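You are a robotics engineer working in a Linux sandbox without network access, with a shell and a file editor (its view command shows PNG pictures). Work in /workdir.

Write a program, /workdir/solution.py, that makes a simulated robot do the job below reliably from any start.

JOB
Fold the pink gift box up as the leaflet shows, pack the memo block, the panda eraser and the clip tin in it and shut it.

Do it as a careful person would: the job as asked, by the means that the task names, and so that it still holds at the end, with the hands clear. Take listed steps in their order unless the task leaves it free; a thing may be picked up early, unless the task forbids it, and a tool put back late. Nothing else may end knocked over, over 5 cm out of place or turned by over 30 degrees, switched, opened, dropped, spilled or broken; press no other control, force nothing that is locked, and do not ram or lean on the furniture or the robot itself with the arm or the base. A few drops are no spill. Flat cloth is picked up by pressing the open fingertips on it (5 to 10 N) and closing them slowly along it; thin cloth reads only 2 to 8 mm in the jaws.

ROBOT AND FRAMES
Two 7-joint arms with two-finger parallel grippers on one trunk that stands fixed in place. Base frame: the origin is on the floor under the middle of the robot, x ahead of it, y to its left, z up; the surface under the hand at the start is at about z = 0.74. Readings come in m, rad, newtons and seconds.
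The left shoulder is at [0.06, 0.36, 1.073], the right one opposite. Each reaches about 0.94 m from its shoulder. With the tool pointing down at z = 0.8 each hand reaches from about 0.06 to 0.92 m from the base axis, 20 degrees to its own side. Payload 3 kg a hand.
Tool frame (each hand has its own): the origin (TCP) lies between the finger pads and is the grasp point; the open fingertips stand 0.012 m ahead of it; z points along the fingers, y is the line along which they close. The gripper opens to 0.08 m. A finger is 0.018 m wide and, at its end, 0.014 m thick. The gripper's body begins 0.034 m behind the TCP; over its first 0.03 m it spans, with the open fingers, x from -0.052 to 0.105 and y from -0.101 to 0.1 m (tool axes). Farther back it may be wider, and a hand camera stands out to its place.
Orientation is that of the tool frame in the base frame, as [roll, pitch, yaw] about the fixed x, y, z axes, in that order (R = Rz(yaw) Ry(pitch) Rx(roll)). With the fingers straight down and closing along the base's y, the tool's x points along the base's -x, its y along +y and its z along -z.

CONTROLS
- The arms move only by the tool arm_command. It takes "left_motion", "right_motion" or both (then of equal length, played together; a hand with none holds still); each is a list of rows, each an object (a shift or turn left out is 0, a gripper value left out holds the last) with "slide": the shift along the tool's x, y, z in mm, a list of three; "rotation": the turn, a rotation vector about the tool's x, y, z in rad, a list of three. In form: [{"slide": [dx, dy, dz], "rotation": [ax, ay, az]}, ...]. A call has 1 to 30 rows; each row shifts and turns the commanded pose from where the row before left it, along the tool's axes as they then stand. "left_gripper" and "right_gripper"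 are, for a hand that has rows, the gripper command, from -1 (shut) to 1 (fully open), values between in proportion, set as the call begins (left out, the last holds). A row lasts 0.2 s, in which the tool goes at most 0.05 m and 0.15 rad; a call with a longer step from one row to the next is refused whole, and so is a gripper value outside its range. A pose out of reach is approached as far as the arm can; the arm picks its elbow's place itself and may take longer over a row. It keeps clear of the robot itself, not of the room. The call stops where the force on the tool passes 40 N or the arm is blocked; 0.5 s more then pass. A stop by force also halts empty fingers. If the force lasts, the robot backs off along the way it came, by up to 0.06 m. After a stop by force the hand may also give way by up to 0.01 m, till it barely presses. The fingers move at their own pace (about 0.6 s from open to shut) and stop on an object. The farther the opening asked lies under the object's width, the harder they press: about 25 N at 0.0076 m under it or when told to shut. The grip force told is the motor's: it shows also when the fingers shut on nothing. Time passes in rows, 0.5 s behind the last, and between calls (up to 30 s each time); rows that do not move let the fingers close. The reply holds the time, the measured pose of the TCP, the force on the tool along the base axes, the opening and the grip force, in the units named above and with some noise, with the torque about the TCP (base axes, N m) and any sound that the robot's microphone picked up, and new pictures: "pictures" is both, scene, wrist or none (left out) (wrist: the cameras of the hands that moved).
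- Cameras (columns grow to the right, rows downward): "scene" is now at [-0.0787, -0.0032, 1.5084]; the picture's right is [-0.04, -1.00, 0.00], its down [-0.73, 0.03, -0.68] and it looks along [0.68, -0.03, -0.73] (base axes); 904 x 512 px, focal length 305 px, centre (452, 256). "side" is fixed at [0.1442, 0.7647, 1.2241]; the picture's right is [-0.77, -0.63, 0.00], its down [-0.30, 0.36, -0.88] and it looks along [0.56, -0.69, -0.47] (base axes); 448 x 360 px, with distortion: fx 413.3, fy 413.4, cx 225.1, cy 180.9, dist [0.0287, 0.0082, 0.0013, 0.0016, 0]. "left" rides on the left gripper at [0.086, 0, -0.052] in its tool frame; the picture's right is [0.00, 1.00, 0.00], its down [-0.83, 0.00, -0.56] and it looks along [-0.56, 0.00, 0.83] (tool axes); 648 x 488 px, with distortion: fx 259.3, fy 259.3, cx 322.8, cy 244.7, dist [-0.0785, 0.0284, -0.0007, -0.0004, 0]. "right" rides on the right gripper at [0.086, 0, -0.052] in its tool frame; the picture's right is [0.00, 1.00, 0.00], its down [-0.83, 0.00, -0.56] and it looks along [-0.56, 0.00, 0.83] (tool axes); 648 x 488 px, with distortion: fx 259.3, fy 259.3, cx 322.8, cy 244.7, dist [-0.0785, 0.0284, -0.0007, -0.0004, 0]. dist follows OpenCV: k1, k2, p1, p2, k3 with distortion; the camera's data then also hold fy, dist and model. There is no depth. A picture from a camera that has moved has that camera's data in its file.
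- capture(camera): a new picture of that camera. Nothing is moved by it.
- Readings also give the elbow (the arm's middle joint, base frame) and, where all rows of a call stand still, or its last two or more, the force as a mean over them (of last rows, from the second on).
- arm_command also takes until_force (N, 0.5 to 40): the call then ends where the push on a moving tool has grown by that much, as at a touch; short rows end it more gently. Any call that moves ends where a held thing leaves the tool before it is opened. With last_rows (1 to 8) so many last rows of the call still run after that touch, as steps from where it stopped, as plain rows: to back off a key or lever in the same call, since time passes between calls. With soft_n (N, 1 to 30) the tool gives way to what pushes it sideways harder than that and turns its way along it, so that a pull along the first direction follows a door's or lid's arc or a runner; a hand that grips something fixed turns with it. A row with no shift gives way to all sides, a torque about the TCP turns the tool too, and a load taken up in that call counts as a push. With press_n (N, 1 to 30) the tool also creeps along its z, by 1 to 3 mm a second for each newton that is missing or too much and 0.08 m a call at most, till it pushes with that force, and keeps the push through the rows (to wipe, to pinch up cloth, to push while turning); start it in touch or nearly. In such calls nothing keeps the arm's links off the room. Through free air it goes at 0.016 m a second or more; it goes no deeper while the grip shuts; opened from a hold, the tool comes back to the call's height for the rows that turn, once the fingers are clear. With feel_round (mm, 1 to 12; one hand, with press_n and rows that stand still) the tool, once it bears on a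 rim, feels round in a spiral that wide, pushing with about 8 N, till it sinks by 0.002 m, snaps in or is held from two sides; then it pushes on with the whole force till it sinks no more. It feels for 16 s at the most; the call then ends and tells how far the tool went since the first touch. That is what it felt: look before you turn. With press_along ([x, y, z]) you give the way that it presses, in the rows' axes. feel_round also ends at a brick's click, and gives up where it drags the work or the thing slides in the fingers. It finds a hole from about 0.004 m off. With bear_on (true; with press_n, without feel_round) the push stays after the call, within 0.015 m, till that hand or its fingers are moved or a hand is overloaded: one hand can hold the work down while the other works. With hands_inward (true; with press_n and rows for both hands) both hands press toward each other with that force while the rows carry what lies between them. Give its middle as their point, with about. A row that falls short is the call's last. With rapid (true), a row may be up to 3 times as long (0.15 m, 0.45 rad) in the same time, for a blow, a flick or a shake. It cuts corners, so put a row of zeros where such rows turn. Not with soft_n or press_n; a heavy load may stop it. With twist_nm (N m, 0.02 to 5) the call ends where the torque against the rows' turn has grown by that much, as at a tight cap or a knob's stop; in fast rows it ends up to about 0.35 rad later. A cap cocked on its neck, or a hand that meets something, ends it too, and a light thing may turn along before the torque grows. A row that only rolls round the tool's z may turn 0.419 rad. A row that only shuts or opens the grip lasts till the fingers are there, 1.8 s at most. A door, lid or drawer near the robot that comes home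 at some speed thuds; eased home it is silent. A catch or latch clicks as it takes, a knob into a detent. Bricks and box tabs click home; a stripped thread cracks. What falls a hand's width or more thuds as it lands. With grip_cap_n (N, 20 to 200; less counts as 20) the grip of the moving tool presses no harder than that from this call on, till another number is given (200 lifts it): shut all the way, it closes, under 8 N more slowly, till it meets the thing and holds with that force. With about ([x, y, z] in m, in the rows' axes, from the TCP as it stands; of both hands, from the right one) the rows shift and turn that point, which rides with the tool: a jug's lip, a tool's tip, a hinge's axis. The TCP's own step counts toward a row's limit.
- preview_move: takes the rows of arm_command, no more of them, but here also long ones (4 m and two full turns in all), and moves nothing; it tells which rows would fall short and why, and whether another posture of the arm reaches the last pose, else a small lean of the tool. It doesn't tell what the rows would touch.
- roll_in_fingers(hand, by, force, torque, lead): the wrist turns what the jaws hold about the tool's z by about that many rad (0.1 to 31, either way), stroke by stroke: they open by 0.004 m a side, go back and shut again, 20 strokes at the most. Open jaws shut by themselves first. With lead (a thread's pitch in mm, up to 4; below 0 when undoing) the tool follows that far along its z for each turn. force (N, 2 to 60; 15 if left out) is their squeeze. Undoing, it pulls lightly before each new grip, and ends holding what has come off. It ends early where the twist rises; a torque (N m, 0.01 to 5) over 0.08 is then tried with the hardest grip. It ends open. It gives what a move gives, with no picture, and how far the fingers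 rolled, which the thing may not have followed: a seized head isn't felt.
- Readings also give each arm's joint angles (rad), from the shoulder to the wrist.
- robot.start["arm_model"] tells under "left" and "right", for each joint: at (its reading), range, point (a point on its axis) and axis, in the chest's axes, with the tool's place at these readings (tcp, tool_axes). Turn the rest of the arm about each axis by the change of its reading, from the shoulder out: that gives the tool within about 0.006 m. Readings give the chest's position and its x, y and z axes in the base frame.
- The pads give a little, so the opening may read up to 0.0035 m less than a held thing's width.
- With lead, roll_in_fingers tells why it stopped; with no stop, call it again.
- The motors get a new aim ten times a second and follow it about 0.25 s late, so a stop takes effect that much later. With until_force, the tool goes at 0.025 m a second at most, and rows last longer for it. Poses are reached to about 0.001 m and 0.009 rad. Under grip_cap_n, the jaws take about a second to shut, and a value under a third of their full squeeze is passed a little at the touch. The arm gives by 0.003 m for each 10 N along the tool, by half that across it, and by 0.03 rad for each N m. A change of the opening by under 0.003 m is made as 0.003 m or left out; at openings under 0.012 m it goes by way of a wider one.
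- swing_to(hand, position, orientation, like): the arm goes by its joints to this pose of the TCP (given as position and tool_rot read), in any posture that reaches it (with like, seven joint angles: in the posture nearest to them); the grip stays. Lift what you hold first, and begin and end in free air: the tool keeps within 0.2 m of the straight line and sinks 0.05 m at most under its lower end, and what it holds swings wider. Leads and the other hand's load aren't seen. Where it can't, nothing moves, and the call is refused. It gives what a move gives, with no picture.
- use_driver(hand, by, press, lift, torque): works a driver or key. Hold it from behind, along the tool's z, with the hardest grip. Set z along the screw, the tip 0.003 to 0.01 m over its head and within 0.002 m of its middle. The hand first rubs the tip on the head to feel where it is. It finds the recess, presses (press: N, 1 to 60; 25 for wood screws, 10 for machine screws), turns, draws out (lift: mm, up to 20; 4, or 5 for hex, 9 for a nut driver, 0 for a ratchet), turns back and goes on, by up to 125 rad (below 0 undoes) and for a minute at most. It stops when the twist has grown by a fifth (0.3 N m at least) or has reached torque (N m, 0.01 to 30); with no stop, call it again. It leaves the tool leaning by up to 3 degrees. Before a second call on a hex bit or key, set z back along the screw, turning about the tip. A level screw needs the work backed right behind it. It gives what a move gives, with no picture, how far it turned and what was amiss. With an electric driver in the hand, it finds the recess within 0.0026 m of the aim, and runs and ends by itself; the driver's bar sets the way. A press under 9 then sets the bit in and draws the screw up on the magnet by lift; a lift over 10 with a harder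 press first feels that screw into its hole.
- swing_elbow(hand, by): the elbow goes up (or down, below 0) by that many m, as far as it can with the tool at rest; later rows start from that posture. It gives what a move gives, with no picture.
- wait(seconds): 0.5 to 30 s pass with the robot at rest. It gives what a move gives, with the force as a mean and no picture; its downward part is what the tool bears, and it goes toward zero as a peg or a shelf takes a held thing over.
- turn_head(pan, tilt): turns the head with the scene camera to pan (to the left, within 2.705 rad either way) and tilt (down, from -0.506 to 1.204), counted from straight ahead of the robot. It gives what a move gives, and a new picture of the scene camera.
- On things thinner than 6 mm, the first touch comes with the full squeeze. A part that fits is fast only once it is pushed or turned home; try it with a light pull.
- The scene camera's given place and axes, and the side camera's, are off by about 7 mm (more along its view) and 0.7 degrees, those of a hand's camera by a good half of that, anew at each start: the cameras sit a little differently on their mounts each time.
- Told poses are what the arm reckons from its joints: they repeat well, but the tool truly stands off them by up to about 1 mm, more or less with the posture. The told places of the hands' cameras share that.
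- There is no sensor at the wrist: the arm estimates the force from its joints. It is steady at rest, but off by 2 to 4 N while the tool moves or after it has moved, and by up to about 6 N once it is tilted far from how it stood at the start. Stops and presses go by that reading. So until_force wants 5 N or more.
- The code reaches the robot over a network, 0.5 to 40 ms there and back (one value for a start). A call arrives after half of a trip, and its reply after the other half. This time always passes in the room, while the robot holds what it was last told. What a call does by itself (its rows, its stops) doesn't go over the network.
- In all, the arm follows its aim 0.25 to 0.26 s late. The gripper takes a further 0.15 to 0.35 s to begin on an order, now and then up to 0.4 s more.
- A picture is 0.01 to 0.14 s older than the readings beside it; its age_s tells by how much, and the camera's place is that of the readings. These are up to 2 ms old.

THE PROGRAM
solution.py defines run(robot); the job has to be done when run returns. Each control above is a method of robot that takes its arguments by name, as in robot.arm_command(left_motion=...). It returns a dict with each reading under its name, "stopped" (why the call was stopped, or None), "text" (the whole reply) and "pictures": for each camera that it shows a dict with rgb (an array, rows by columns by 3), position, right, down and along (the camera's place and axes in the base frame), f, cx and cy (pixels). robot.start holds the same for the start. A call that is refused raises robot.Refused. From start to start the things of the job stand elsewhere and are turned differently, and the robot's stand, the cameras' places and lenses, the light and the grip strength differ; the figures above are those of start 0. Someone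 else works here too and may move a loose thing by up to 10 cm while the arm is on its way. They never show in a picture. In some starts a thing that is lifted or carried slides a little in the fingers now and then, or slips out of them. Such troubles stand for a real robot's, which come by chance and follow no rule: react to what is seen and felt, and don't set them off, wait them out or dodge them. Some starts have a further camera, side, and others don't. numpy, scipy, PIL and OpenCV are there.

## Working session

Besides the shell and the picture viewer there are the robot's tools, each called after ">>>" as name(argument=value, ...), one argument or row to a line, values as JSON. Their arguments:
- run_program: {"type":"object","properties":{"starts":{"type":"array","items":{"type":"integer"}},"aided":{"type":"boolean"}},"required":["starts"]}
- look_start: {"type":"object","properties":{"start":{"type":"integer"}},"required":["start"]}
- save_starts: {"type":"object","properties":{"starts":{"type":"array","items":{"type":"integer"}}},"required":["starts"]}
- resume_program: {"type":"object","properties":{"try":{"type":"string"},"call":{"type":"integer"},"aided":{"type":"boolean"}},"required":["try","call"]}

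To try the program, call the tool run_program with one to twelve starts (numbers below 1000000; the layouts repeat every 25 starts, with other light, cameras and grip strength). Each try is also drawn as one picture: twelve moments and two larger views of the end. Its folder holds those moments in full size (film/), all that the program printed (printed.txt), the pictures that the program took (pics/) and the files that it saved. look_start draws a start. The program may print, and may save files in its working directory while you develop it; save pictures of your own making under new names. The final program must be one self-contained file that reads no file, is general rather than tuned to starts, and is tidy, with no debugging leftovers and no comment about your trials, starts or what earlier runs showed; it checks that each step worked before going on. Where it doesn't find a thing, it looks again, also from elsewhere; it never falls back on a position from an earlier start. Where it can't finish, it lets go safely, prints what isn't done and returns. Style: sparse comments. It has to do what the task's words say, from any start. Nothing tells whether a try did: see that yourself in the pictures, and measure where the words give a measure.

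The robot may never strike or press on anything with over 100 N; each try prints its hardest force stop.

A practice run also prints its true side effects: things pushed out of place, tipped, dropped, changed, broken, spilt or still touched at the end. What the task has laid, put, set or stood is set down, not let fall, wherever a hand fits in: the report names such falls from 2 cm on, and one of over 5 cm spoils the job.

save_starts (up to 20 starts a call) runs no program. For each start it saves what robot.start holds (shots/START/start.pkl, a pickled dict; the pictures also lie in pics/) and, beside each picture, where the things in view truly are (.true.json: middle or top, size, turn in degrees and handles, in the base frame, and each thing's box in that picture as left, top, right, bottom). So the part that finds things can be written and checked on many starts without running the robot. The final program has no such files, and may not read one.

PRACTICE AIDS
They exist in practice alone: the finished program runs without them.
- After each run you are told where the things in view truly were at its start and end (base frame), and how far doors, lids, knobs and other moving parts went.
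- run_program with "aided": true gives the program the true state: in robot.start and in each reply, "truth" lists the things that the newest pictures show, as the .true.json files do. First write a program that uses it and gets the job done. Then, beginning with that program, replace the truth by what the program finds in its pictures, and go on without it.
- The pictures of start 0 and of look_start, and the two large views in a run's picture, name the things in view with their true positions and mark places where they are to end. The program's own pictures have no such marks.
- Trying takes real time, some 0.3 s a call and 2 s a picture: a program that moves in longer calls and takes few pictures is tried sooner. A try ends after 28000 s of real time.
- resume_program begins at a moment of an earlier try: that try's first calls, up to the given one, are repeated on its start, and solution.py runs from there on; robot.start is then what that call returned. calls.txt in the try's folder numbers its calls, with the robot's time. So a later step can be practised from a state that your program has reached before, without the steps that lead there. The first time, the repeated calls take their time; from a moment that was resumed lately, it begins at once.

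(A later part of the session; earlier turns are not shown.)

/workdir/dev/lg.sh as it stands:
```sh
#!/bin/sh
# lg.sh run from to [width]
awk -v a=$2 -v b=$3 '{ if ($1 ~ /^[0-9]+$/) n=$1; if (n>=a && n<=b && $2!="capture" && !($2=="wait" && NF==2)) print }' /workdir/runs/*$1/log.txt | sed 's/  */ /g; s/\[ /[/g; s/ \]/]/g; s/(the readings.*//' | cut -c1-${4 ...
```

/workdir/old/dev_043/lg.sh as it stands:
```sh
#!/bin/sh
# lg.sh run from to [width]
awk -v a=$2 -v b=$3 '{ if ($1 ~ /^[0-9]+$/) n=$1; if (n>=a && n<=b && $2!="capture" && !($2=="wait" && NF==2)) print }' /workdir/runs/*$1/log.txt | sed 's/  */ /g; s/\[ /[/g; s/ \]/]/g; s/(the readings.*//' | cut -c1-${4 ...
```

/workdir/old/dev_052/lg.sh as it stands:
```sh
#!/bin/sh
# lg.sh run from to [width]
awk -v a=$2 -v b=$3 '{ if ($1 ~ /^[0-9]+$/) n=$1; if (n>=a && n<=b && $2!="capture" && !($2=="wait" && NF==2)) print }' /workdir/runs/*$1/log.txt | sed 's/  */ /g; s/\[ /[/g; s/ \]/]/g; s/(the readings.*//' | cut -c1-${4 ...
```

>>> run_program(
  starts=[2,4,23,20,7,12,3,21],
  aided=true,
)

```text
start 2: the program ran to its end; ended at 869 s after 460 calls; force stops 1, the hardest at 40 N; side effects: none; picture: runs/053_start2/film.png
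truly, at the start (base frame, m): pink gift box middle [0.626, 0.138, 0.741], turned -12.0 degrees; memo block middle [0.777, -0.133, 0.753], turned 109.0 degrees; pink gift box inside top [0.626, 0.139, 0.743], turned -12.0 degrees; panda eraser middle [0.7, -0.155, 0.752], turned 100.0 degrees; clip tin middle [0.862, -0.109, 0.753], turned 106.0 degrees; pink gift box left back ear middle [0.535, 0.266, 0.741], turned to 0.0 degrees (shut 90.0, open 0.0); pink gift box left side middle [0.512, 0.163, 0.741], turned to 0.0 degrees (shut 90.0, open 0.0); pink gift box left lid wing middle [0.567, 0.366, 0.741], turned to 0.0 degrees (shut 90.0, open 0.0); pink gift box back wall middle [0.648, 0.242, 0.741], turned to -0.0 degrees (shut 90.0, open 0.0); pink gift box lid middle [0.67, 0.34, 0.741], turned to 0.0 degrees (shut 90.0, open 0.0); pink gift box left front ear middle [0.489, 0.058, 0.741], turned to -0.0 degrees (shut 90.0, open 0.0); pink gift box inner wall middle [0.591, -0.02, 0.741], turned to 0.0 degrees (shut 90.0, open 0.0); pink gift box front wall middle [0.603, 0.034, 0.741], turned to -0.0 degrees (shut 90.0, open 0.0); pink gift box lid flap middle [0.69, 0.435, 0.741], turned to 0.0 degrees (shut 90.0, open 0.0); pink gift box right back ear middle [0.761, 0.216, 0.741], turned to 0.0 degrees (shut 90.0, open 0.0); pink gift box wall top middle [0.597, 0.007, 0.741], turned to -0.0 degrees (shut 90.0, open 0.0)
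truly, at the end (base frame, m): pink gift box middle [0.559, 0.096, 0.741], turned -1.0 degrees; memo block middle [0.595, 0.111, 0.752], turned 89.0 degrees; pink gift box inside top [0.559, 0.097, 0.743], turned -1.0 degrees; panda eraser middle [0.558, 0.061, 0.751], turned 179.0 degrees; clip tin middle [0.522, 0.113, 0.752], turned 87.0 degrees; pink gift box wall top middle [0.558, 0.017, 0.791], turned to 80.3 degrees (shut 90.0, open 0.0); pink gift box front wall middle [0.558, 0.014, 0.766], turned to 89.5 degrees (shut 90.0, open 0.0); pink gift box inner wall middle [0.558, 0.021, 0.768], turned to 98.8 degrees (shut 90.0, open 0.0); pink gift box lid flap middle [0.558, 0.025, 0.764], turned to 84.8 degrees (shut 90.0, open 0.0); pink gift box right front ear middle [0.62, 0.016, 0.766], turned to 89.6 degrees (shut 90.0, open 0.0); pink gift box left front ear middle [0.496, 0.018, 0.766], turned to 89.6 degrees (shut 90.0, open 0.0); pink gift box lid middle [0.559, 0.103, 0.787], turned to 94.9 degrees (shut 90.0, open 0.0); pink gift box left lid wing middle [0.473, 0.102, 0.768], turned to 92.1 degrees (shut 90.0, open 0.0); pink gift box left side middle [0.468, 0.097, 0.766], turned to 89.7 degrees (shut 90.0, open 0.0); pink gift box left back ear middle [0.496, 0.175, 0.766], turned to 89.8 degrees (shut 90.0, open 0.0); pink gift box back wall middle [0.56, 0.178, 0.766], turned to 87.6 degrees (shut 90.0, open 0.0)
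truly, parts that move: pink gift box left back ear turns from 90 (shut) to 0 (open) degrees: 0 at the start, -28.3 to 156.8 on the way, 89.8 at the end; pink gift box left side turns from 90 (shut) to 0 (open) degrees: 0 at the start, -1 to 148.3 on the way, 89.7 at the end; pink gift box left lid wing turns from 90 (shut) to 0 (open) degrees: 0 at the start, -0.1 to 158.8 on the way, 92.1 at the end; pink gift box back wall turns from 90 (shut) to 0 (open) degrees: -0 at the start, -5.5 to 90.5 on the way, 87.6 at the end; pink gift box lid turns from 90 (shut) to 0 (open) degrees: 0 at the start, -0.4 to 94.9 on the way, 94.9 at the end; pink gift box left front ear turns from 90 (shut) to 0 (open) degrees: -0 at the start, -27.8 to 157.8 on the way, 89.6 at the end; pink gift box inner wall turns from 90 (shut) to 0 (open) degrees: 0 at the start, 0 to 109.7 on the way, 98.8 at the end; pink gift box front wall turns from 90 (shut) to 0 (open) degrees: -0 at the start, -0.3 to 90.6 on the way, 89.5 at the end
HARD at call 271
RETREAT Stuck('stopped in row 9 (right hand): the force on the tool passed its limit at 40 N (the  call 271
all done t=868

start 4: the program ran to its end; ended at 662 s after 372 calls; force stops 4, the hardest at 41 N; side effects: gift lid is still touched; picture: runs/053_start4/film.png
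truly, at the start (base frame, m): pink gift box middle [0.549, 0.138, 0.741], turned -31.0 degrees; memo block middle [0.637, -0.169, 0.753], turned 57.0 degrees; pink gift box inside top [0.55, 0.14, 0.743], turned -31.0 degrees; panda eraser middle [0.572, -0.122, 0.752], turned 48.0 degrees; clip tin middle [0.708, -0.22, 0.753], turned 54.0 degrees; pink gift box left side middle [0.45, 0.198, 0.741], turned to 0.0 degrees (shut 90.0, open 0.0); pink gift box left front ear middle [0.394, 0.106, 0.741], turned to -0.0 degrees (shut 90.0, open 0.0); pink gift box front wall middle [0.494, 0.047, 0.741], turned to -0.0 degrees (shut 90.0, open 0.0); pink gift box left back ear middle [0.505, 0.289, 0.741], turned to 0.0 degrees (shut 90.0, open 0.0); blue present tray middle [0.643, -0.173, 0.746], turned -36.0 degrees; pink gift box back wall middle [0.604, 0.229, 0.741], turned to -0.0 degrees (shut 90.0, open 0.0); pink gift box wall top middle [0.48, 0.023, 0.741], turned to -0.0 degrees (shut 90.0, open 0.0); pink gift box inner wall middle [0.466, 0.0, 0.741], turned to 0.0 degrees (shut 90.0, open 0.0); pink gift box right side middle [0.649, 0.078, 0.741], turned to 0.0 degrees (shut 90.0, open 0.0); pink gift box right front ear middle [0.593, -0.014, 0.741], turned to -0.0 degrees (shut 90.0, open 0.0); pink gift box right back ear middle [0.703, 0.169, 0.741], turned to 0.0 degrees (shut 90.0, open 0.0)
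truly, at the end (base frame, m): pink gift box middle [0.571, 0.195, 0.742], turned -2.0 degrees; memo block middle [0.637, -0.169, 0.753], turned 57.0 degrees; pink gift box inside top [0.571, 0.196, 0.743], turned -2.0 degrees; panda eraser middle [0.572, -0.122, 0.752], turned 48.0 degrees; clip tin middle [0.708, -0.22, 0.753], turned 54.0 degrees; pink gift box lid middle [0.577, 0.402, 0.741], turned to 0.1 degrees (shut 90.0, open 0.0); pink gift box back wall middle [0.574, 0.301, 0.741], turned to -0.1 degrees (shut 90.0, open 0.0); pink gift box right lid wing middle [0.683, 0.402, 0.742], turned to 0.5 degrees (shut 90.0, open 0.0); pink gift box lid flap middle [0.58, 0.498, 0.742], turned to 1.0 degrees (shut 90.0, open 0.0); pink gift box left lid wing middle [0.471, 0.408, 0.742], turned to 0.6 degrees (shut 90.0, open 0.0); pink gift box right back ear middle [0.638, 0.271, 0.768], turned to 90.7 degrees (shut 90.0, open 0.0); pink gift box left back ear middle [0.507, 0.274, 0.768], turned to 90.8 degrees (shut 90.0, open 0.0); pink gift box right side middle [0.664, 0.192, 0.766], turned to 86.7 degrees (shut 90.0, open 0.0); pink gift box left side middle [0.478, 0.197, 0.766], turned to 86.5 degrees (shut 90.0, open 0.0); pink gift box inner wall middle [0.568, 0.102, 0.799], turned to 76.6 degrees (shut 90.0, open 0.0); pink gift box wall top middle [0.567, 0.082, 0.784], turned to 20.6 degrees (shut 90.0, open 0.0)
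truly, parts that move: pink gift box left side turns from 90 (shut) to 0 (open) degrees: 0 at the start, 0 to 148.2 on the way, 86.5 at the end; pink gift box left front ear turns from 90 (shut) to 0 (open) degrees: -0 at the start, -27.8 to 156.4 on the way, 88.4 at the end; pink gift box front wall turns from 90 (shut) to 0 (open) degrees: -0 at the start, -0.3 to 90.7 on the way, 52.2 at the end; pink gift box left back ear turns from 90 (shut) to 0 (open) degrees: 0 at the start, -27.8 to 157.8 on the way, 90.8 at the end; pink gift box back wall turns from 90 (shut) to 0 (open) degrees: -0 at the start, -10.3 to 1.3 on the way, -0.1 at the end; pink gift box wall top turns from 90 (shut) to 0 (open) degrees: -0 at the start, -11.1 to 97.6 on the way, 20.6 at the end; pink gift box inner wall turns from 90 (shut) to 0 (open) degrees: 0 at the start, 0 to 129.6 on the way, 76.6 at the end; pink gift box right side turns from 90 (shut) to 0 (open) degrees: 0 at the start, 0 to 148.3 on the way, 86.7 at the end
HARD at call 40
RETREAT Stuck('stopped in row 10 (left hand): the force on the tool passed its limit at 40 N (the  call 40
HARD at call 227
RETREAT Stuck('stopped in row 4 (left hand): the force on the tool passed its limit at 40 N (the r call 228
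HARD at call 256
RETREAT Stuck('stopped in row 3 (right hand): the force on the tool passed its limit at 41 N (the  call 257
HARD at call 297
RETREAT Stuck('stopped in row 2 (left hand): the force on the tool passed its limit at 40 N (the r call 298
FAILED in roll_front the tabs aren't in their slots call 372

start 23: the program ran to its end; ended at 866 s after 452 calls; force stops 0; side effects: none; picture: runs/053_start23/film.png
truly, at the start (base frame, m): pink gift box middle [0.714, 0.175, 0.741], turned 25.0 degrees; memo block middle [0.73, -0.17, 0.753], turned -26.0 degrees; pink gift box inside top [0.713, 0.176, 0.743], turned 25.0 degrees; panda eraser middle [0.769, -0.1, 0.752], turned -35.0 degrees; clip tin middle [0.687, -0.246, 0.753], turned -29.0 degrees; pink gift box left back ear middle [0.564, 0.221, 0.741], turned to 0.0 degrees (shut 90.0, open 0.0); pink gift box left lid wing middle [0.528, 0.32, 0.741], turned to 0.0 degrees (shut 90.0, open 0.0); pink gift box left side middle [0.609, 0.125, 0.741], turned to 0.0 degrees (shut 90.0, open 0.0); pink gift box back wall middle [0.669, 0.271, 0.741], turned to -0.0 degrees (shut 90.0, open 0.0); pink gift box lid middle [0.625, 0.362, 0.741], turned to -0.0 degrees (shut 90.0, open 0.0); pink gift box left front ear middle [0.655, 0.028, 0.741], turned to -0.0 degrees (shut 90.0, open 0.0); pink gift box lid flap middle [0.584, 0.45, 0.741], turned to 0.0 degrees (shut 90.0, open 0.0); blue present tray middle [0.726, -0.177, 0.746], turned -119.0 degrees; pink gift box front wall middle [0.759, 0.079, 0.741], turned to -0.0 degrees (shut 90.0, open 0.0); pink gift box right back ear middle [0.774, 0.32, 0.741], turned to 0.0 degrees (shut 90.0, open 0.0); pink gift box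 right lid wing middle [0.72, 0.41, 0.741], turned to 0.0 degrees (shut 90.0, open 0.0)
truly, at the end (base frame, m): pink gift box middle [0.658, 0.11, 0.741], turned -2.0 degrees; memo block middle [0.692, 0.125, 0.752], turned -92.0 degrees; pink gift box inside top [0.658, 0.112, 0.743], turned -2.0 degrees; panda eraser middle [0.655, 0.075, 0.751], turned -2.0 degrees; clip tin middle [0.621, 0.128, 0.752], turned -38.0 degrees; pink gift box wall top middle [0.656, 0.032, 0.791], turned to 81.5 degrees (shut 90.0, open 0.0); pink gift box front wall middle [0.656, 0.028, 0.766], turned to 89.5 degrees (shut 90.0, open 0.0); pink gift box inner wall middle [0.656, 0.035, 0.767], turned to 97.7 degrees (shut 90.0, open 0.0); pink gift box lid flap middle [0.656, 0.04, 0.765], turned to 85.2 degrees (shut 90.0, open 0.0); pink gift box right front ear middle [0.718, 0.03, 0.766], turned to 89.6 degrees (shut 90.0, open 0.0); pink gift box left front ear middle [0.593, 0.033, 0.766], turned to 89.6 degrees (shut 90.0, open 0.0); blue present tray middle [0.726, -0.177, 0.746], turned -119.0 degrees; pink gift box lid middle [0.658, 0.117, 0.788], turned to 94.4 degrees (shut 90.0, open 0.0); pink gift box left lid wing middle [0.57, 0.117, 0.769], turned to 88.0 degrees (shut 90.0, open 0.0); pink gift box left side middle [0.566, 0.113, 0.766], turned to 89.6 degrees (shut 90.0, open 0.0); pink gift box left back ear middle [0.596, 0.19, 0.766], turned to 89.7 degrees (shut 90.0, open 0.0)
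truly, parts that move: pink gift box left back ear turns from 90 (shut) to 0 (open) degrees: 0 at the start, -26.7 to 159.2 on the way, 89.7 at the end; pink gift box left lid wing turns from 90 (shut) to 0 (open) degrees: 0 at the start, -1.1 to 151.5 on the way, 88 at the end; pink gift box left side turns from 90 (shut) to 0 (open) degrees: 0 at the start, 0 to 147.4 on the way, 89.6 at the end; pink gift box back wall turns from 90 (shut) to 0 (open) degrees: -0 at the start, -5.9 to 90.5 on the way, 87.5 at the end; pink gift box lid turns from 90 (shut) to 0 (open) degrees: -0 at the start, -0.3 to 94.4 on the way, 94.4 at the end; pink gift box left front ear turns from 90 (shut) to 0 (open) degrees: -0 at the start, -26.3 to 157.6 on the way, 89.6 at the end; pink gift box lid flap turns from 90 (shut) to 0 (open) degrees: 0 at the start, 0 to 101.5 on the way, 85.2 at the end; pink gift box front wall turns from 90 (shut) to 0 (open) degrees: -0 at the start, -0.3 to 90.7 on the way, 89.5 at the end
all done t=866

start 20: the program ran to its end; ended at 1010 s after 565 calls; force stops 4, the hardest at 40 N; side effects: none; picture: runs/053_start20/film.png
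truly, at the start (base frame, m): pink gift box middle [0.603, 0.234, 0.741], turned 3.0 degrees; memo block middle [0.542, -0.084, 0.753], turned 78.0 degrees; pink gift box inside top [0.603, 0.236, 0.743], turned 3.0 degrees; panda eraser middle [0.465, -0.064, 0.752], turned 69.0 degrees; clip tin middle [0.627, -0.107, 0.753], turned 75.0 degrees; pink gift box left side middle [0.487, 0.229, 0.741], turned to 0.0 degrees (shut 90.0, open 0.0); pink gift box left back ear middle [0.482, 0.335, 0.741], turned to 0.0 degrees (shut 90.0, open 0.0); blue present tray middle [0.55, -0.086, 0.746], turned -15.0 degrees; pink gift box left front ear middle [0.492, 0.122, 0.741], turned to -0.0 degrees (shut 90.0, open 0.0); pink gift box left lid wing middle [0.487, 0.44, 0.741], turned to 0.0 degrees (shut 90.0, open 0.0); pink gift box back wall middle [0.598, 0.341, 0.741], turned to -0.0 degrees (shut 90.0, open 0.0); pink gift box front wall middle [0.608, 0.128, 0.741], turned to -0.0 degrees (shut 90.0, open 0.0); pink gift box lid middle [0.593, 0.442, 0.741], turned to 0.0 degrees (shut 90.0, open 0.0); pink gift box wall top middle [0.61, 0.1, 0.741], turned to -0.0 degrees (shut 90.0, open 0.0); pink gift box inner wall middle [0.611, 0.073, 0.741], turned to 0.0 degrees (shut 90.0, open 0.0); pink gift box right side middle [0.719, 0.24, 0.741], turned to 0.0 degrees (shut 90.0, open 0.0)
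truly, at the end (base frame, m): pink gift box middle [0.562, 0.134, 0.741], turned -1.0 degrees; memo block middle [0.598, 0.15, 0.752], turned 89.0 degrees; pink gift box inside top [0.562, 0.136, 0.743], turned -1.0 degrees; panda eraser middle [0.56, 0.1, 0.751], turned 178.0 degrees; clip tin middle [0.523, 0.15, 0.752], turned 48.0 degrees; pink gift box wall top middle [0.561, 0.056, 0.791], turned to 82.0 degrees (shut 90.0, open 0.0); blue present tray middle [0.55, -0.086, 0.746], turned -15.0 degrees; pink gift box front wall middle [0.561, 0.053, 0.766], turned to 89.5 degrees (shut 90.0, open 0.0); pink gift box inner wall middle [0.561, 0.06, 0.767], turned to 97.1 degrees (shut 90.0, open 0.0); pink gift box lid flap middle [0.561, 0.064, 0.765], turned to 85.4 degrees (shut 90.0, open 0.0); pink gift box right front ear middle [0.624, 0.055, 0.766], turned to 89.6 degrees (shut 90.0, open 0.0); pink gift box left front ear middle [0.499, 0.057, 0.766], turned to 89.6 degrees (shut 90.0, open 0.0); pink gift box lid middle [0.563, 0.141, 0.788], turned to 94.4 degrees (shut 90.0, open 0.0); pink gift box left lid wing middle [0.475, 0.14, 0.769], turned to 89.2 degrees (shut 90.0, open 0.0); pink gift box left side middle [0.471, 0.136, 0.766], turned to 89.6 degrees (shut 90.0, open 0.0); pink gift box left back ear middle [0.499, 0.214, 0.766], turned to 89.7 degrees (shut 90.0, open 0.0)
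truly, parts that move: pink gift box left side turns from 90 (shut) to 0 (open) degrees: 0 at the start, 0 to 147.6 on the way, 89.6 at the end; pink gift box left back ear turns from 90 (shut) to 0 (open) degrees: 0 at the start, -27.2 to 157.1 on the way, 89.7 at the end; pink gift box left front ear turns from 90 (shut) to 0 (open) degrees: -0 at the start, -26.8 to 157.8 on the way, 89.6 at the end; pink gift box left lid wing turns from 90 (shut) to 0 (open) degrees: 0 at the start, 0 to 153.9 on the way, 89.2 at the end; pink gift box back wall turns from 90 (shut) to 0 (open) degrees: -0 at the start, -11.8 to 90.5 on the way, 87.6 at the end; pink gift box front wall turns from 90 (shut) to 0 (open) degrees: -0 at the start, -0.4 to 90.6 on the way, 89.5 at the end; pink gift box lid turns from 90 (shut) to 0 (open) degrees: 0 at the start, -0.2 to 94.4 on the way, 94.4 at the end; pink gift box wall top turns from 90 (shut) to 0 (open) degrees: -0 at the start, -0.5 to 98.2 on the way, 82 at the end
HARD at call 60
RETREAT Stuck('stopped in row 3 (right hand): the force on the tool passed its limit at 40 N (the  call 60
HARD at call 215
RETREAT Stuck('stopped in row 4 (left hand): the force on the tool passed its limit at 40 N (the r call 216
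HARD at call 312
RETREAT Stuck('stopped in row 3 (left hand): the force on the tool passed its limit at 40 N (the r call 313
HARD at call 357
RETREAT Stuck('stopped in row 13 (right hand): the force on the tool passed its limit at 40 N (the call 357
all done t=1010

start 7: the program ran to its end; ended at 941 s after 511 calls; force stops 3, the hardest at 40 N; side effects: none; picture: runs/053_start7/film.png
truly, at the start (base frame, m): pink gift box middle [0.514, 0.095, 0.741], turned -2.0 degrees; memo block middle [0.516, -0.215, 0.753], turned -65.0 degrees; pink gift box inside top [0.514, 0.097, 0.743], turned -2.0 degrees; panda eraser middle [0.59, -0.186, 0.752], turned -74.0 degrees; clip tin middle [0.434, -0.248, 0.753], turned -68.0 degrees; blue present tray middle [0.508, -0.218, 0.746], turned -158.0 degrees; pink gift box inner wall middle [0.509, -0.067, 0.741], turned to -0.0 degrees (shut 90.0, open 0.0); pink gift box back wall middle [0.517, 0.201, 0.741], turned to -0.0 degrees (shut 90.0, open 0.0); pink gift box left back ear middle [0.401, 0.204, 0.741], turned to 0.0 degrees (shut 90.0, open 0.0); pink gift box wall top middle [0.51, -0.039, 0.741], turned to -0.0 degrees (shut 90.0, open 0.0); pink gift box left side middle [0.398, 0.098, 0.741], turned to 0.0 degrees (shut 90.0, open 0.0); pink gift box lid middle [0.52, 0.302, 0.741], turned to 0.0 degrees (shut 90.0, open 0.0); pink gift box right back ear middle [0.633, 0.197, 0.741], turned to 0.0 degrees (shut 90.0, open 0.0); pink gift box front wall middle [0.511, -0.011, 0.741], turned to -0.0 degrees (shut 90.0, open 0.0); pink gift box right side middle [0.63, 0.092, 0.741], turned to 0.0 degrees (shut 90.0, open 0.0); pink gift box left lid wing middle [0.415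, 0.308, 0.741], turned to 0.0 degrees (shut 90.0, open 0.0)
truly, at the end (base frame, m): pink gift box middle [0.56, 0.07, 0.741], turned -1.0 degrees; memo block middle [0.595, 0.087, 0.752], turned -91.0 degrees; pink gift box inside top [0.56, 0.072, 0.743], turned -1.0 degrees; panda eraser middle [0.559, 0.037, 0.751], turned -1.0 degrees; clip tin middle [0.523, 0.089, 0.752], turned -86.0 degrees; pink gift box wall top middle [0.559, -0.008, 0.791], turned to 78.9 degrees (shut 90.0, open 0.0); pink gift box front wall middle [0.559, -0.012, 0.766], turned to 89.5 degrees (shut 90.0, open 0.0); pink gift box inner wall middle [0.559, -0.004, 0.768], turned to 100.1 degrees (shut 90.0, open 0.0); pink gift box lid flap middle [0.559, 0.0, 0.766], turned to 85.5 degrees (shut 90.0, open 0.0); pink gift box right front ear middle [0.621, -0.009, 0.766], turned to 89.6 degrees (shut 90.0, open 0.0); pink gift box left front ear middle [0.496, -0.007, 0.766], turned to 89.6 degrees (shut 90.0, open 0.0); blue present tray middle [0.508, -0.218, 0.746], turned -158.0 degrees; pink gift box lid middle [0.56, 0.077, 0.788], turned to 94.2 degrees (shut 90.0, open 0.0); pink gift box left lid wing middle [0.474, 0.076, 0.769], turned to 93.0 degrees (shut 90.0, open 0.0); pink gift box left side middle [0.468, 0.072, 0.766], turned to 89.5 degrees (shut 90.0, open 0.0); pink gift box left back ear middle [0.497, 0.15, 0.766], turned to 89.8 degrees (shut 90.0, open 0.0)
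truly, parts that move: pink gift box inner wall turns from 90 (shut) to 0 (open) degrees: -0 at the start, -0 to 113 on the way, 100.1 at the end; pink gift box back wall turns from 90 (shut) to 0 (open) degrees: -0 at the start, -12.1 to 90.5 on the way, 87.6 at the end; pink gift box left back ear turns from 90 (shut) to 0 (open) degrees: 0 at the start, -27.8 to 157.3 on the way, 89.8 at the end; pink gift box wall top turns from 90 (shut) to 0 (open) degrees: -0 at the start, -0.5 to 98 on the way, 78.9 at the end; pink gift box left side turns from 90 (shut) to 0 (open) degrees: 0 at the start, 0 to 148.2 on the way, 89.5 at the end; pink gift box lid turns from 90 (shut) to 0 (open) degrees: 0 at the start, -0.2 to 94.2 on the way, 94.2 at the end; pink gift box right back ear turns from 90 (shut) to 0 (open) degrees: 0 at the start, -28 to 157.6 on the way, 89.8 at the end; pink gift box front wall turns from 90 (shut) to 0 (open) degrees: -0 at the start, -0.2 to 90.6 on the way, 89.5 at the end
HARD at call 66
RETREAT Stuck('stopped in row 10 (right hand): the force on the tool passed its limit at 40 N (the call 66
HARD at call 292
RETREAT Stuck('stopped in row 8 (right hand): the force on the tool passed its limit at 40 N (the  call 292
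HARD at call 321
RETREAT Stuck('stopped in row 9 (right hand): the force on the tool passed its limit at 40 N (the  call 321
all done t=941

start 12: the program ran to its end; ended at 932 s after 488 calls; force stops 0; side effects: none; picture: runs/053_start12/film.png
truly, at the start (base frame, m): pink gift box middle [0.719, 0.289, 0.741], turned 9.0 degrees; memo block middle [0.766, -0.13, 0.753], turned -144.0 degrees; pink gift box inside top [0.718, 0.29, 0.743], turned 9.0 degrees; panda eraser middle [0.81, -0.197, 0.752], turned -153.0 degrees; clip tin middle [0.718, -0.057, 0.753], turned -147.0 degrees; pink gift box left side middle [0.604, 0.27, 0.741], turned to 0.0 degrees (shut 90.0, open 0.0); pink gift box left back ear middle [0.587, 0.374, 0.741], turned to 0.0 degrees (shut 90.0, open 0.0); pink gift box back wall middle [0.701, 0.394, 0.741], turned to -0.0 degrees (shut 90.0, open 0.0); pink gift box left front ear middle [0.622, 0.164, 0.741], turned to -0.0 degrees (shut 90.0, open 0.0); pink gift box left lid wing middle [0.58, 0.479, 0.741], turned to 0.0 degrees (shut 90.0, open 0.0); pink gift box front wall middle [0.736, 0.184, 0.741], turned to -0.0 degrees (shut 90.0, open 0.0); pink gift box lid middle [0.684, 0.493, 0.741], turned to 0.0 degrees (shut 90.0, open 0.0); blue present tray middle [0.762, -0.124, 0.746], turned 123.0 degrees; pink gift box wall top middle [0.741, 0.156, 0.741], turned to -0.0 degrees (shut 90.0, open 0.0); pink gift box right side middle [0.833, 0.308, 0.741], turned to 0.0 degrees (shut 90.0, open 0.0); pink gift box right back ear middle [0.816, 0.412, 0.741], turned to 0.0 degrees (shut 90.0, open 0.0)
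truly, at the end (base frame, m): pink gift box middle [0.61, 0.156, 0.741], turned 0.0 degrees; memo block middle [0.648, 0.171, 0.752], turned 90.0 degrees; pink gift box inside top [0.61, 0.157, 0.743], turned 0.0 degrees; panda eraser middle [0.61, 0.121, 0.751], turned 180.0 degrees; clip tin middle [0.572, 0.173, 0.752], turned -169.0 degrees; pink gift box wall top middle [0.61, 0.077, 0.791], turned to 80.1 degrees (shut 90.0, open 0.0); pink gift box front wall middle [0.61, 0.074, 0.766], turned to 89.5 degrees (shut 90.0, open 0.0); pink gift box inner wall middle [0.61, 0.081, 0.768], turned to 99.0 degrees (shut 90.0, open 0.0); pink gift box lid flap middle [0.61, 0.085, 0.764], turned to 84.9 degrees (shut 90.0, open 0.0); pink gift box left front ear middle [0.548, 0.077, 0.766], turned to 89.6 degrees (shut 90.0, open 0.0); pink gift box right front ear middle [0.672, 0.077, 0.766], turned to 89.6 degrees (shut 90.0, open 0.0); pink gift box lid middle [0.61, 0.163, 0.787], turned to 94.9 degrees (shut 90.0, open 0.0); pink gift box left lid wing middle [0.523, 0.16, 0.768], turned to 90.9 degrees (shut 90.0, open 0.0); pink gift box left side middle [0.518, 0.156, 0.766], turned to 89.7 degrees (shut 90.0, open 0.0); pink gift box left back ear middle [0.546, 0.234, 0.766], turned to 89.8 degrees (shut 90.0, open 0.0); blue present tray middle [0.762, -0.124, 0.746], turned 123.0 degrees
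truly, parts that move: pink gift box left side turns from 90 (shut) to 0 (open) degrees: 0 at the start, -0.1 to 148.2 on the way, 89.7 at the end; pink gift box left back ear turns from 90 (shut) to 0 (open) degrees: 0 at the start, -27.8 to 157 on the way, 89.8 at the end; pink gift box back wall turns from 90 (shut) to 0 (open) degrees: -0 at the start, -9.6 to 90.5 on the way, 87.6 at the end; pink gift box left front ear turns from 90 (shut) to 0 (open) degrees: -0 at the start, -27.8 to 156.9 on the way, 89.6 at the end; pink gift box left lid wing turns from 90 (shut) to 0 (open) degrees: 0 at the start, -1.6 to 156.9 on the way, 90.9 at the end; pink gift box front wall turns from 90 (shut) to 0 (open) degrees: -0 at the start, -0.6 to 90.6 on the way, 89.5 at the end; pink gift box lid turns from 90 (shut) to 0 (open) degrees: 0 at the start, -0.4 to 94.9 on the way, 94.9 at the end; pink gift box wall top turns from 90 (shut) to 0 (open) degrees: -0 at the start, -0.5 to 98.4 on the way, 80.1 at the end
RETREAT Stuck('stopped in row 8 (right hand): the arm was blocked (forearm on the other arm); the  call 273
all done t=932

start 3: the program ran to its end; ended at 776 s after 428 calls; force stops 3, the hardest at 42 N; side effects: none; picture: runs/053_start3/film.png
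truly, at the start (base frame, m): pink gift box middle [0.645, 0.308, 0.741], turned 28.0 degrees; memo block middle [0.727, -0.122, 0.753], turned 79.0 degrees; pink gift box inside top [0.644, 0.309, 0.743], turned 28.0 degrees; panda eraser middle [0.649, -0.103, 0.752], turned 70.0 degrees; clip tin middle [0.813, -0.142, 0.753], turned 76.0 degrees; pink gift box left side middle [0.543, 0.252, 0.741], turned to 0.0 degrees (shut 90.0, open 0.0); pink gift box left back ear middle [0.493, 0.345, 0.741], turned to 0.0 degrees (shut 90.0, open 0.0); pink gift box left front ear middle [0.594, 0.158, 0.741], turned to -0.0 degrees (shut 90.0, open 0.0); pink gift box left lid wing middle [0.452, 0.442, 0.741], turned to 0.0 degrees (shut 90.0, open 0.0); blue present tray middle [0.735, -0.124, 0.746], turned -14.0 degrees; pink gift box back wall middle [0.594, 0.401, 0.741], turned to -0.0 degrees (shut 90.0, open 0.0); pink gift box lid middle [0.546, 0.49, 0.741], turned to -0.0 degrees (shut 90.0, open 0.0); pink gift box front wall middle [0.696, 0.214, 0.741], turned to -0.0 degrees (shut 90.0, open 0.0); pink gift box wall top middle [0.709, 0.19, 0.741], turned to -0.0 degrees (shut 90.0, open 0.0); pink gift box inner wall middle [0.722, 0.166, 0.741], turned to -0.0 degrees (shut 90.0, open 0.0); pink gift box right back ear middle [0.697, 0.456, 0.741], turned to 0.0 degrees (shut 90.0, open 0.0)
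truly, at the end (base frame, m): pink gift box middle [0.568, 0.084, 0.742], turned -1.0 degrees; memo block middle [0.727, -0.122, 0.753], turned 79.0 degrees; pink gift box inside top [0.568, 0.086, 0.743], turned -1.0 degrees; panda eraser middle [0.649, -0.103, 0.752], turned 70.0 degrees; clip tin middle [0.813, -0.142, 0.753], turned 76.0 degrees; pink gift box lid middle [0.57, 0.292, 0.741], turned to 0.0 degrees (shut 90.0, open 0.0); pink gift box back wall middle [0.569, 0.191, 0.742], turned to -0.1 degrees (shut 90.0, open 0.0); pink gift box right lid wing middle [0.658, 0.294, 0.76], turned to 86.9 degrees (shut 90.0, open 0.0); pink gift box left back ear middle [0.504, 0.163, 0.767], turned to 90.7 degrees (shut 90.0, open 0.0); pink gift box right back ear middle [0.634, 0.162, 0.767], turned to 90.4 degrees (shut 90.0, open 0.0); pink gift box left lid wing middle [0.476, 0.296, 0.759], turned to 65.7 degrees (shut 90.0, open 0.0); pink gift box lid flap middle [0.571, 0.388, 0.742], turned to 0.4 degrees (shut 90.0, open 0.0); pink gift box left side middle [0.476, 0.085, 0.766], turned to 88.7 degrees (shut 90.0, open 0.0); pink gift box right side middle [0.66, 0.083, 0.766], turned to 88.7 degrees (shut 90.0, open 0.0); pink gift box wall top middle [0.567, 0.006, 0.791], turned to 79.8 degrees (shut 90.0, open 0.0); pink gift box inner wall middle [0.567, 0.01, 0.768], turned to 99.2 degrees (shut 90.0, open 0.0)
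truly, parts that move: pink gift box left side turns from 90 (shut) to 0 (open) degrees: 0 at the start, 0 to 147.9 on the way, 88.7 at the end; pink gift box left back ear turns from 90 (shut) to 0 (open) degrees: 0 at the start, -27.8 to 156.4 on the way, 90.7 at the end; pink gift box left front ear turns from 90 (shut) to 0 (open) degrees: -0 at the start, -27.6 to 156.4 on the way, 89.6 at the end; pink gift box left lid wing turns from 90 (shut) to 0 (open) degrees: 0 at the start, 0 to 125.8 on the way, 65.7 at the end; pink gift box back wall turns from 90 (shut) to 0 (open) degrees: -0 at the start, -5.3 to 1.1 on the way, -0.1 at the end; pink gift box lid turns from 90 (shut) to 0 (open) degrees: -0 at the start, -0.2 to 4 on the way, 0 at the end; pink gift box front wall turns from 90 (shut) to 0 (open) degrees: -0 at the start, -0.3 to 90.6 on the way, 89.5 at the end; pink gift box wall top turns from 90 (shut) to 0 (open) degrees: -0 at the start, -0.5 to 98.1 on the way, 79.8 at the end
HARD at call 275
RETREAT Stuck('stopped in row 5 (right hand): the force on the tool passed its limit at 40 N (the  call 275
HARD at call 303
RETREAT Stuck('stopped in row 8 (right hand): the force on the tool passed its limit at 40 N (the  call 303
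RETREAT Stuck('an arm met something') call 331
RETREAT Stuck('an arm met something') call 349
RETREAT Stuck('an arm met something') call 367
RETREAT Stuck('an arm met something') call 385
HARD at call 402
RETREAT Stuck('stopped in row 9 (right hand): the force on the tool passed its limit at 42 N (the  call 402
RETREAT Stuck('an arm met something') call 420
FAILED in fold_lid the lid's wings and flap don't stay up call 428

start 21: the program ran to its end; ended at 895 s after 474 calls; force stops 0; side effects: none; picture: runs/053_start21/film.png
truly, at the start (base frame, m): pink gift box middle [0.71, 0.21, 0.741], turned -13.0 degrees; memo block middle [0.741, -0.066, 0.753], turned 99.0 degrees; pink gift box inside top [0.71, 0.212, 0.743], turned -13.0 degrees; panda eraser middle [0.662, -0.074, 0.752], turned 90.0 degrees; clip tin middle [0.829, -0.057, 0.753], turned 96.0 degrees; pink gift box left side middle [0.596, 0.236, 0.741], turned to 0.0 degrees (shut 90.0, open 0.0); pink gift box left front ear middle [0.573, 0.131, 0.741], turned to -0.0 degrees (shut 90.0, open 0.0); pink gift box left back ear middle [0.62, 0.339, 0.741], turned to 0.0 degrees (shut 90.0, open 0.0); pink gift box front wall middle [0.686, 0.106, 0.741], turned to -0.0 degrees (shut 90.0, open 0.0); pink gift box wall top middle [0.68, 0.079, 0.741], turned to -0.0 degrees (shut 90.0, open 0.0); pink gift box inner wall middle [0.674, 0.052, 0.741], turned to 0.0 degrees (shut 90.0, open 0.0); pink gift box back wall middle [0.733, 0.314, 0.741], turned to -0.0 degrees (shut 90.0, open 0.0); pink gift box left lid wing middle [0.653, 0.439, 0.741], turned to 0.0 degrees (shut 90.0, open 0.0); blue present tray middle [0.749, -0.065, 0.746], turned 6.0 degrees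; pink gift box lid middle [0.755, 0.412, 0.741], turned to 0.0 degrees (shut 90.0, open 0.0); pink gift box right side middle [0.823, 0.184, 0.741], turned to 0.0 degrees (shut 90.0, open 0.0)
truly, at the end (base frame, m): pink gift box middle [0.61, 0.14, 0.741], turned 0.0 degrees; memo block middle [0.644, 0.155, 0.752], turned 90.0 degrees; pink gift box inside top [0.61, 0.141, 0.743], turned 0.0 degrees; panda eraser middle [0.609, 0.106, 0.751], turned 180.0 degrees; clip tin middle [0.575, 0.155, 0.752], turned 74.0 degrees; pink gift box wall top middle [0.61, 0.061, 0.791], turned to 81.4 degrees (shut 90.0, open 0.0); pink gift box front wall middle [0.61, 0.058, 0.766], turned to 89.5 degrees (shut 90.0, open 0.0); pink gift box inner wall middle [0.61, 0.065, 0.767], turned to 97.8 degrees (shut 90.0, open 0.0); pink gift box lid flap middle [0.61, 0.069, 0.765], turned to 85.3 degrees (shut 90.0, open 0.0); pink gift box right front ear middle [0.672, 0.061, 0.766], turned to 89.6 degrees (shut 90.0, open 0.0); pink gift box left front ear middle [0.547, 0.062, 0.766], turned to 89.6 degrees (shut 90.0, open 0.0); blue present tray middle [0.749, -0.065, 0.746], turned 6.0 degrees; pink gift box lid middle [0.61, 0.147, 0.788], turned to 94.3 degrees (shut 90.0, open 0.0); pink gift box left lid wing middle [0.524, 0.145, 0.769], turned to 92.2 degrees (shut 90.0, open 0.0); pink gift box left side middle [0.519, 0.14, 0.766], turned to 89.5 degrees (shut 90.0, open 0.0); pink gift box left back ear middle [0.547, 0.219, 0.766], turned to 89.8 degrees (shut 90.0, open 0.0)
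truly, parts that move: pink gift box left side turns from 90 (shut) to 0 (open) degrees: 0 at the start, -0.3 to 146.9 on the way, 89.5 at the end; pink gift box left front ear turns from 90 (shut) to 0 (open) degrees: -0 at the start, -24.6 to 158.1 on the way, 89.6 at the end; pink gift box left back ear turns from 90 (shut) to 0 (open) degrees: 0 at the start, -25 to 156.3 on the way, 89.8 at the end; pink gift box front wall turns from 90 (shut) to 0 (open) degrees: -0 at the start, -0.4 to 90.6 on the way, 89.5 at the end; pink gift box wall top turns from 90 (shut) to 0 (open) degrees: -0 at the start, -0.4 to 97.9 on the way, 81.4 at the end; pink gift box inner wall turns from 90 (shut) to 0 (open) degrees: 0 at the start, 0 to 107.2 on the way, 97.8 at the end; pink gift box back wall turns from 90 (shut) to 0 (open) degrees: -0 at the start, -10 to 90.5 on the way, 87.6 at the end; pink gift box left lid wing turns from 90 (shut) to 0 (open) degrees: 0 at the start, -1.7 to 158.4 on the way, 92.2 at the end
RETREAT Stuck('stopped in row 9 (right hand): the arm was blocked (hand on something outside); the call 271
all done t=895
```

```bash
cd /workdir; for a in "2 268 272" "20 354 358" "7 289 293" "7 319 322" "12 270 274" "21 269 272" "3 272 276" "3 300 304"; do set -- $a; echo "== $a"; dev/lg.sh 053_start$1 $2 $3 190; done
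```

```text
== 2 268 272
268 l [-146.6 253.5 34.2] F [1 1 3] w0/19N |o25 [4 -1 2] 0 llw=20 
269 l [-144.7 252.9 16.8] F [1 0 0] w0/19N |o26 [4 -1 2] 0 
270 l [-105.3 253.1 42.8] F [-3 -1 0] w0/20N |o25 [4 -1 2] 0 llw=79 
HARD at call 271
271 l [-74.4 254. 35.4] e[-2.3 0.5 6.8] F [0 2 4] w0/20N |o8 [3 -2 2] -1 llw=136 the left forearm leant on something, up to 41 N stopped in row 9 (right hand): the force on the tool passed i
RETREAT Stuck('stopped in row 9 (right hand): the force on the tool passed its limit at 40 N (the call 271
272 l [-74.5 252.6 149.] F [2 0 0] w0/20N |o4 [1 -4 1] -4 llw=71 
== 20 354 358
354 l [73.5 252.8 29.8] F [6 2 4] w0/28N |o26 [1 1 2] 0 rlw=150 
355 wait rlw=151
356 l [121.6 253.6 41.2] F [2 2 2] w0/28N |o28 [1 1 2] 0 rlw=88 
HARD at call 357
357 l [-146.6 253. 31.8] e[-1.1 -0.5 2.8] F [2 1 2] w0/28N |o3 [2 0 1] 0 llw=1 the left forearm leant on something, up to 15 N stopped in row 13 (right hand): the force on the tool passed it
RETREAT Stuck('stopped in row 13 (right hand): the force on the tool passed its limit at 40 N (the call 357
358 l [-145.9 253.6 150.3] F [1 3 1] w0/28N |o3 [2 0 1] 0 
== 7 289 293
289 l [-145.8 253.2 33.7] F [1 1 4] w0/31N |o25 [3 -1 2] 0 llw=20 
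290 l [-144. 253. 15.3] F [-1 1 4] w0/30N |o25 [3 -1 2] 0 
291 l [-104.9 253.2 43.3] F [-5 1 6] w0/31N |o26 [3 -1 2] 0 llw=82 
HARD at call 292
292 l [-78.9 253.7 38.8] e[-6.8 0.2 10.2] F [-4 -1 7] w0/31N |o2 [2 -3 2] -1 llw=124 the left forearm leant on something, up to 41 N stopped in row 8 (right hand): the force on the tool pass
RETREAT Stuck('stopped in row 8 (right hand): the force on the tool passed its limit at 40 N (the call 292
293 l [-79.7 253.5 149.6] F [0 0 2] w0/31N |o4 [2 -6 2] -5 llw=64 
== 7 319 322
319 l [-144.4 253.1 16.4] F [-1 1 3] w0/32N |o26 [0 -1 2] -0 
320 l [-103.5 253.3 42.7] F [-5 1 2] w0/31N |o27 [0 -1 2] -0 llw=88 
HARD at call 321
321 l [-75. 253.8 35.8] e[-3.6 0.3 8.6] F [0 3 6] w0/31N |o4 [1 -3 2] -1 llw=135 the left forearm leant on something, up to 24 N stopped in row 9 (right hand): the force on the tool passed i
RETREAT Stuck('stopped in row 9 (right hand): the force on the tool passed its limit at 40 N (the call 321
322 l [-75.7 253.4 148.8] F [-1 -1 2] w0/31N |o5 [0 -5 1] -5 llw=71 
== 12 270 274
270 l [-146.5 253.4 33.5] F [2 -1 -1] w0/23N |o26 [2 1 2] 0 llw=20 
271 l [-145.1 252.9 16.] F [1 0 1] w0/24N |o26 [2 0 2] 0 
272 l [-105.5 253.4 42.4] F [-6 0 0] w0/24N |o26 [2 0 2] 0 llw=80 
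273 l [-79.7 253.7 38.9] e[-7.6 0.2 10.3] F [-2 -2 3] w0/24N |o4 [2 -3 2] -3 llw=105 the left forearm leant on something, up to 33 N stopped in row 8 (right hand): the arm was blocked (forea
RETREAT Stuck('stopped in row 8 (right hand): the arm was blocked (forearm on the other arm); the call 273
274 l [-79.8 253.4 148.6] F [1 -1 0] w0/24N |o3 [-1 -5 2] -6 llw=62 
== 21 269 272
269 l [-144.4 254.5 16.2] F [-1 0 0] w0/26N |o26 [4 1 2] 0 
270 l [-105.9 254.2 42.7] e[-1.6 0.8 -0.3] F [-2 1 0] w0/27N |o26 [4 1 2] 0 llw=80 
271 l [-72.9 254.8 32.6] e[-0.8 1.3 4.] F [-1 1 5] w0/26N |o4 [4 0 2] 0 llw=143 the right forearm leant on something, up to 15 N stopped in row 9 (right hand): the arm was blocked (hand on s
RETREAT Stuck('stopped in row 9 (right hand): the arm was blocked (hand on something outside); the call 271
272 l [-73.5 254.6 148.4] e[-0.6 -0.2 -1.6] F [0 0 -2] w0/26N |o5 [0 -2 2] -4 llw=74 
== 3 272 276
272 l [-146.5 253.2 33.8] F [1 0 -1] w0/16N |o25 [2 -1 2] 0 llw=21 
273 l [-145.4 252.6 15.1] F [0 0 0] w0/16N |o26 [2 -1 2] 0 
274 l [-105.7 252.6 41.5] F [-3 1 0] w0/16N |o26 [2 -1 2] 0 llw=81 
HARD at call 275
275 l [-93.9 252.4 42.4] e[-21.8 -1. 13.8] F [-1 1 0] w0/16N |o6 [6 -6 2] -5 llw=63 the left forearm leant on something, up to 44 N hardest press of base, trunk or arm so far: 38 N stopped i
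RETREAT Stuck('stopped in row 5 (right hand): the force on the tool passed its limit at 40 N (the call 275
276 l [-94.4 251.8 149.7] F [1 0 -1] w0/16N |o5 [5 -6 2] -5 llw=46 hardest press of base, trunk or arm so far: 38 N
== 3 300 304
FIT v28 left good 112 0.78 at [558.1 84.3] 0.3 doubt [0.8 0.2 0.2] err [1.9 1.1] 0.2 
301 l [-143.6 252.7 16.6] F [-1 0 0] w0/18N |o27 [-1 -1 2] -0 hardest press of base, tr
302 l [-104. 252.6 42.7] F [-3 0 -4] w0/18N |o27 [-1 -1 2] -0 llw=87 hardest press of base, tr
HARD at call 303
303 l [-76. 253.4 39.] e[-4.6 -0.1 11.8] F [-1 0 5] w0/18N |o3 [-1 -2 2] -2 llw=126 the left forearm leant on something, up to 32 N hardest press of base, trunk or arm so far: 38 N stopped i
RETREAT Stuck('stopped in row 8 (right hand): the force on the tool passed its limit at 40 N (the call 303
304 l [-77.6 253.3 148.2] e[-1.6 -0.1 -1.8] F [1 1 -1] w0/18N |o4 [-6 -4 2] -5 llw=66 hardest press of base, tr
```

```bash
cd /workdir; cat dev/kin.py; cat dev/t10.py; ls runs/053_start3 runs/053_start3/film | head -80; grep -E "^(274|275|331) " runs/053_start3/joints.txt; dev/lg.sh 053_start3 326 332 250
```

```text
import numpy as np,pickle
from scipy.spatial.transform import Rotation as Rot
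from scipy.optimize import least_squares
st=pickle.load(open('/workdir/shots/0/start.pkl','rb')); M=st['arm_model']; CH=np.array(st['chest position'])
DOWN=np.array([[-1.,0,0],[0,1,0],[0,0,-1]])
def rz(a): return Rot.from_rotvec([0,0,np.radians(a)]).as_matrix()
def ry(a): return Rot.from_rotvec([0,np.radians(a),0]).as_matrix()
def rx(a): return Rot.from_rotvec([np.radians(a),0,0]).as_matrix()
def fk(h,q):
    m=M[h]; R=np.eye(3); t=np.zeros(3); pts=[]; ax=[]
    for i in range(7):
        p=np.array(m['point'][i]); a=np.array(m['axis'][i]); a=a/np.linalg.norm(a)
        pts.append(R@p+t+CH); ax.append(R@a)
        Ri=Rot.from_rotvec(a*(q[i]-m['at'][i])).as_matrix()
        t=t+R@(p-Ri@p); R=R@Ri
    return R@np.array(m['tcp'])+t+CH, R@np.array(m['tool_axes']).T, np.array(pts), np.array(ax)
def ik(h,p,R,q0=None,w=0.02):
    m=M[h]; q=np.array(m['at'] if q0 is None else q0); lo,hi=np.array(m['range']).T; lo=lo.copy(); lo[3]=0.47
    ref=np.array([0,0,0,2,0,1,-0.8]); W=np.array([.3,.3,1,.1,.5,.1,.1])
    p0,R0,_,_=fk(h,q); rv=Rot.from_matrix(R@R0.T).as_rotvec()
    for s in list(np.linspace(0.1,1,10))+[1]*25:
        pt=p0+(p-p0)*s; Rt=Rot.from_rotvec(rv*s).as_matrix()@R0
        for k in range(2):
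            x,Q,P,A=fk(h,q); J=np.vstack([np.cross(A,x-P).T,A.T*.3]); e=np.r_[pt-x,Rot.from_matrix(Rt@Q.T).as_rotvec()*.3]
            free=np.ones(7)
            for it in range(2):
                Jf=J*free; Ji=Jf.T@np.linalg.inv(Jf@Jf.T+1e-4*np.eye(6))
                dq=Ji@e+(np.diag(free)-Ji@Jf)@(W*(ref-q))*.3
                free=free*((q+dq>lo)&(q+dq<hi))
            q=np.clip(q+np.clip(dq,-.3,.3),lo,hi)
    x,Q,P,A=fk(h,q)
    return q,np.linalg.norm(x-p)*1000,np.degrees(Rot.from_matrix(R@Q.T).magnitude()),P
if __name__=='__main__':
  np.set_printoptions(precision=2,suppress=True,linewidth=150)
  def t(name,h,p,R):
    for c in ((585,200),(555,240),(500,180)):
        q,e,a,P=ik(h,np.array([c[0]+p[0],c[1]+p[1],740+p[2]])/1000,R); print(name,c,q,'err %.0f %.1f'%(e,a),'slack %.0f'%(719-np.linalg.norm(P[4]-P[0])*1000))
  t('hold38','right',(20,-160,17),rx(38)@rz(-90)@DOWN)
  t('hold20','right',(20,-160,17),rx(20)@rz(-90)@DOWN)
  t('hold0','right',(20,-160,17),rz(90)@DOWN)
  t('ear25','right',(140,-120,40),rx(25)@rz(-90)@DOWN)
  t('ear15o','right',(140,-120,40),rx(15)@rz(90)@DOWN)
  t('ear15o','right',(100,-120,40),rx(15)@rz(90)@DOWN)
  t('ear15o','right',(82,-40,40),rx(15)@rz(90)@DOWN)
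  t('roll','right',(0,-70,30),DOWN)
  t('far','left',(158,0,12),ry(15)@rz(-90)@DOWN)
  t('near','left',(-158,0,12),ry(-15)@rz(-90)@DOWN)
  t('lhold','left',(20,200,15),rz(-90)@DOWN)
exec(open('/workdir/dev/lib.py').read())
import re,sys
R={n:([],[],[]) for n in ITEMS}
def one(tag,v,T):
    pos,ax=v.pose(); c=pos+ax[:,2]*(749-pos[2])/ax[2,2]; c=pos+(c-pos)*0.5
    for name,item in ITEMS.items():
        sc,f=search_item(v,item,c,240,744); t=T.get(name); e=t and np.linalg.norm(f.origin[:2]-1000*vec(*t['centre'][:2]))
        R[name][0 if t and e<20 else 1].append((round(sc,2),tag))
for run in sys.argv[1:]:
    if run=='shots':
        for n in range(25):
            s,T=shot(n); one('s%d'%n,View('right',s['pictures']['right'],np.zeros(6)),T)
        continue
    for k in sorted({int(m) for m in re.findall(r'ITEM v(\d+)',open(glob.glob(f'/workdir/runs/{run}/log.txt')[0]).read())})[:14]:
        d=load(run,k); one(run[:3]+run[9:]+':%d'%k,d['view'],d['truth'])
for n,(a,b,_) in R.items(): print(n,len(a),'true',sorted(a)[:7],'\n  false',len(b),sorted(b)[-5:])
runs/053_start3:
calls.txt
film
film.png
joints.txt
log.txt
pics
printed.txt
solution.py
state047.pkl
state103.pkl
state134.pkl
state157.pkl
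state196.pkl
state223.pkl
v001.pkl
v002.pkl
v003.pkl
v004.pkl
v005.pkl
v006.pkl
v007.pkl
v008.pkl
v009.pkl
v010.pkl
v011.pkl
v012.pkl
v013.pkl
v014.pkl
v015.pkl
v016.pkl
v017.pkl
v018.pkl
v019.pkl
v020.pkl
v021.pkl
v022.pkl
v023.pkl
v024.pkl
v025.pkl
v026.pkl
v027.pkl
v028.pkl
v029.pkl
v030.pkl
v031.pkl
v032.pkl
v033.pkl
v034.pkl
v035.pkl
v036.pkl
v037.pkl
v038.pkl
v039.pkl
v040.pkl
v041.pkl
v042.pkl

runs/053_start3/film:
00_0s.png
01_36s.png
02_64s.png
03_101s.png
04_142s.png
05_184s.png
06_256s.png
07_324s.png
08_448s.png
09_619s.png
10_691s.png
11_776s.png
274 -0.463 0.311 0.468 2.705 0.208 0.162 -1.78 0.819 1.101 0.063 1.234 0.284 0.581 -0.963
275 -0.443 0.321 0.445 2.67 0.187 0.187 -1.768 0.815 1.1 0.061 1.234 0.286 0.583 -0.956
331 -0.307 0.286 0.351 2.695 0.382 0.187 -1.913 0.717 1.101 0.202 1.258 0.082 0.562 -0.853
326 r [2.2 166.5 18.3] F [-5 -4 26] w29 |o1 [3 1 2] -1 hardest press of base, tr
327 l [-0.5 279.5 200.7] F [0 -1 0] w80 |o27 [3 1 2] -1 hardest press of base, tr
FIT v31 left good 112 0.79 at [559.2 83.5] 0.3 doubt [0.9 0.2 0.2] err [2.4 1.3] 0.3 
330 l [-145.9 254.3 16.] F [-1 -1 1] w0/15N |o28 [-2 -1 2] -0 hardest press of base, tr
331 l [-103.8 254.3 43.6] F [-4 0 0] w0/15N |o25 [-1 -2 2] -0 llw=86 the left forearm leant on something, up to 18 N hardest press of base, trunk or arm so far: 38 N
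RETREAT Stuck('an arm met something') call 331
332 l [-103.3 253.8 150.4] F [0 0 -2] w0/16N |o25 [-1 -2 2] -0 llw=66 hardest press of base, tr
```

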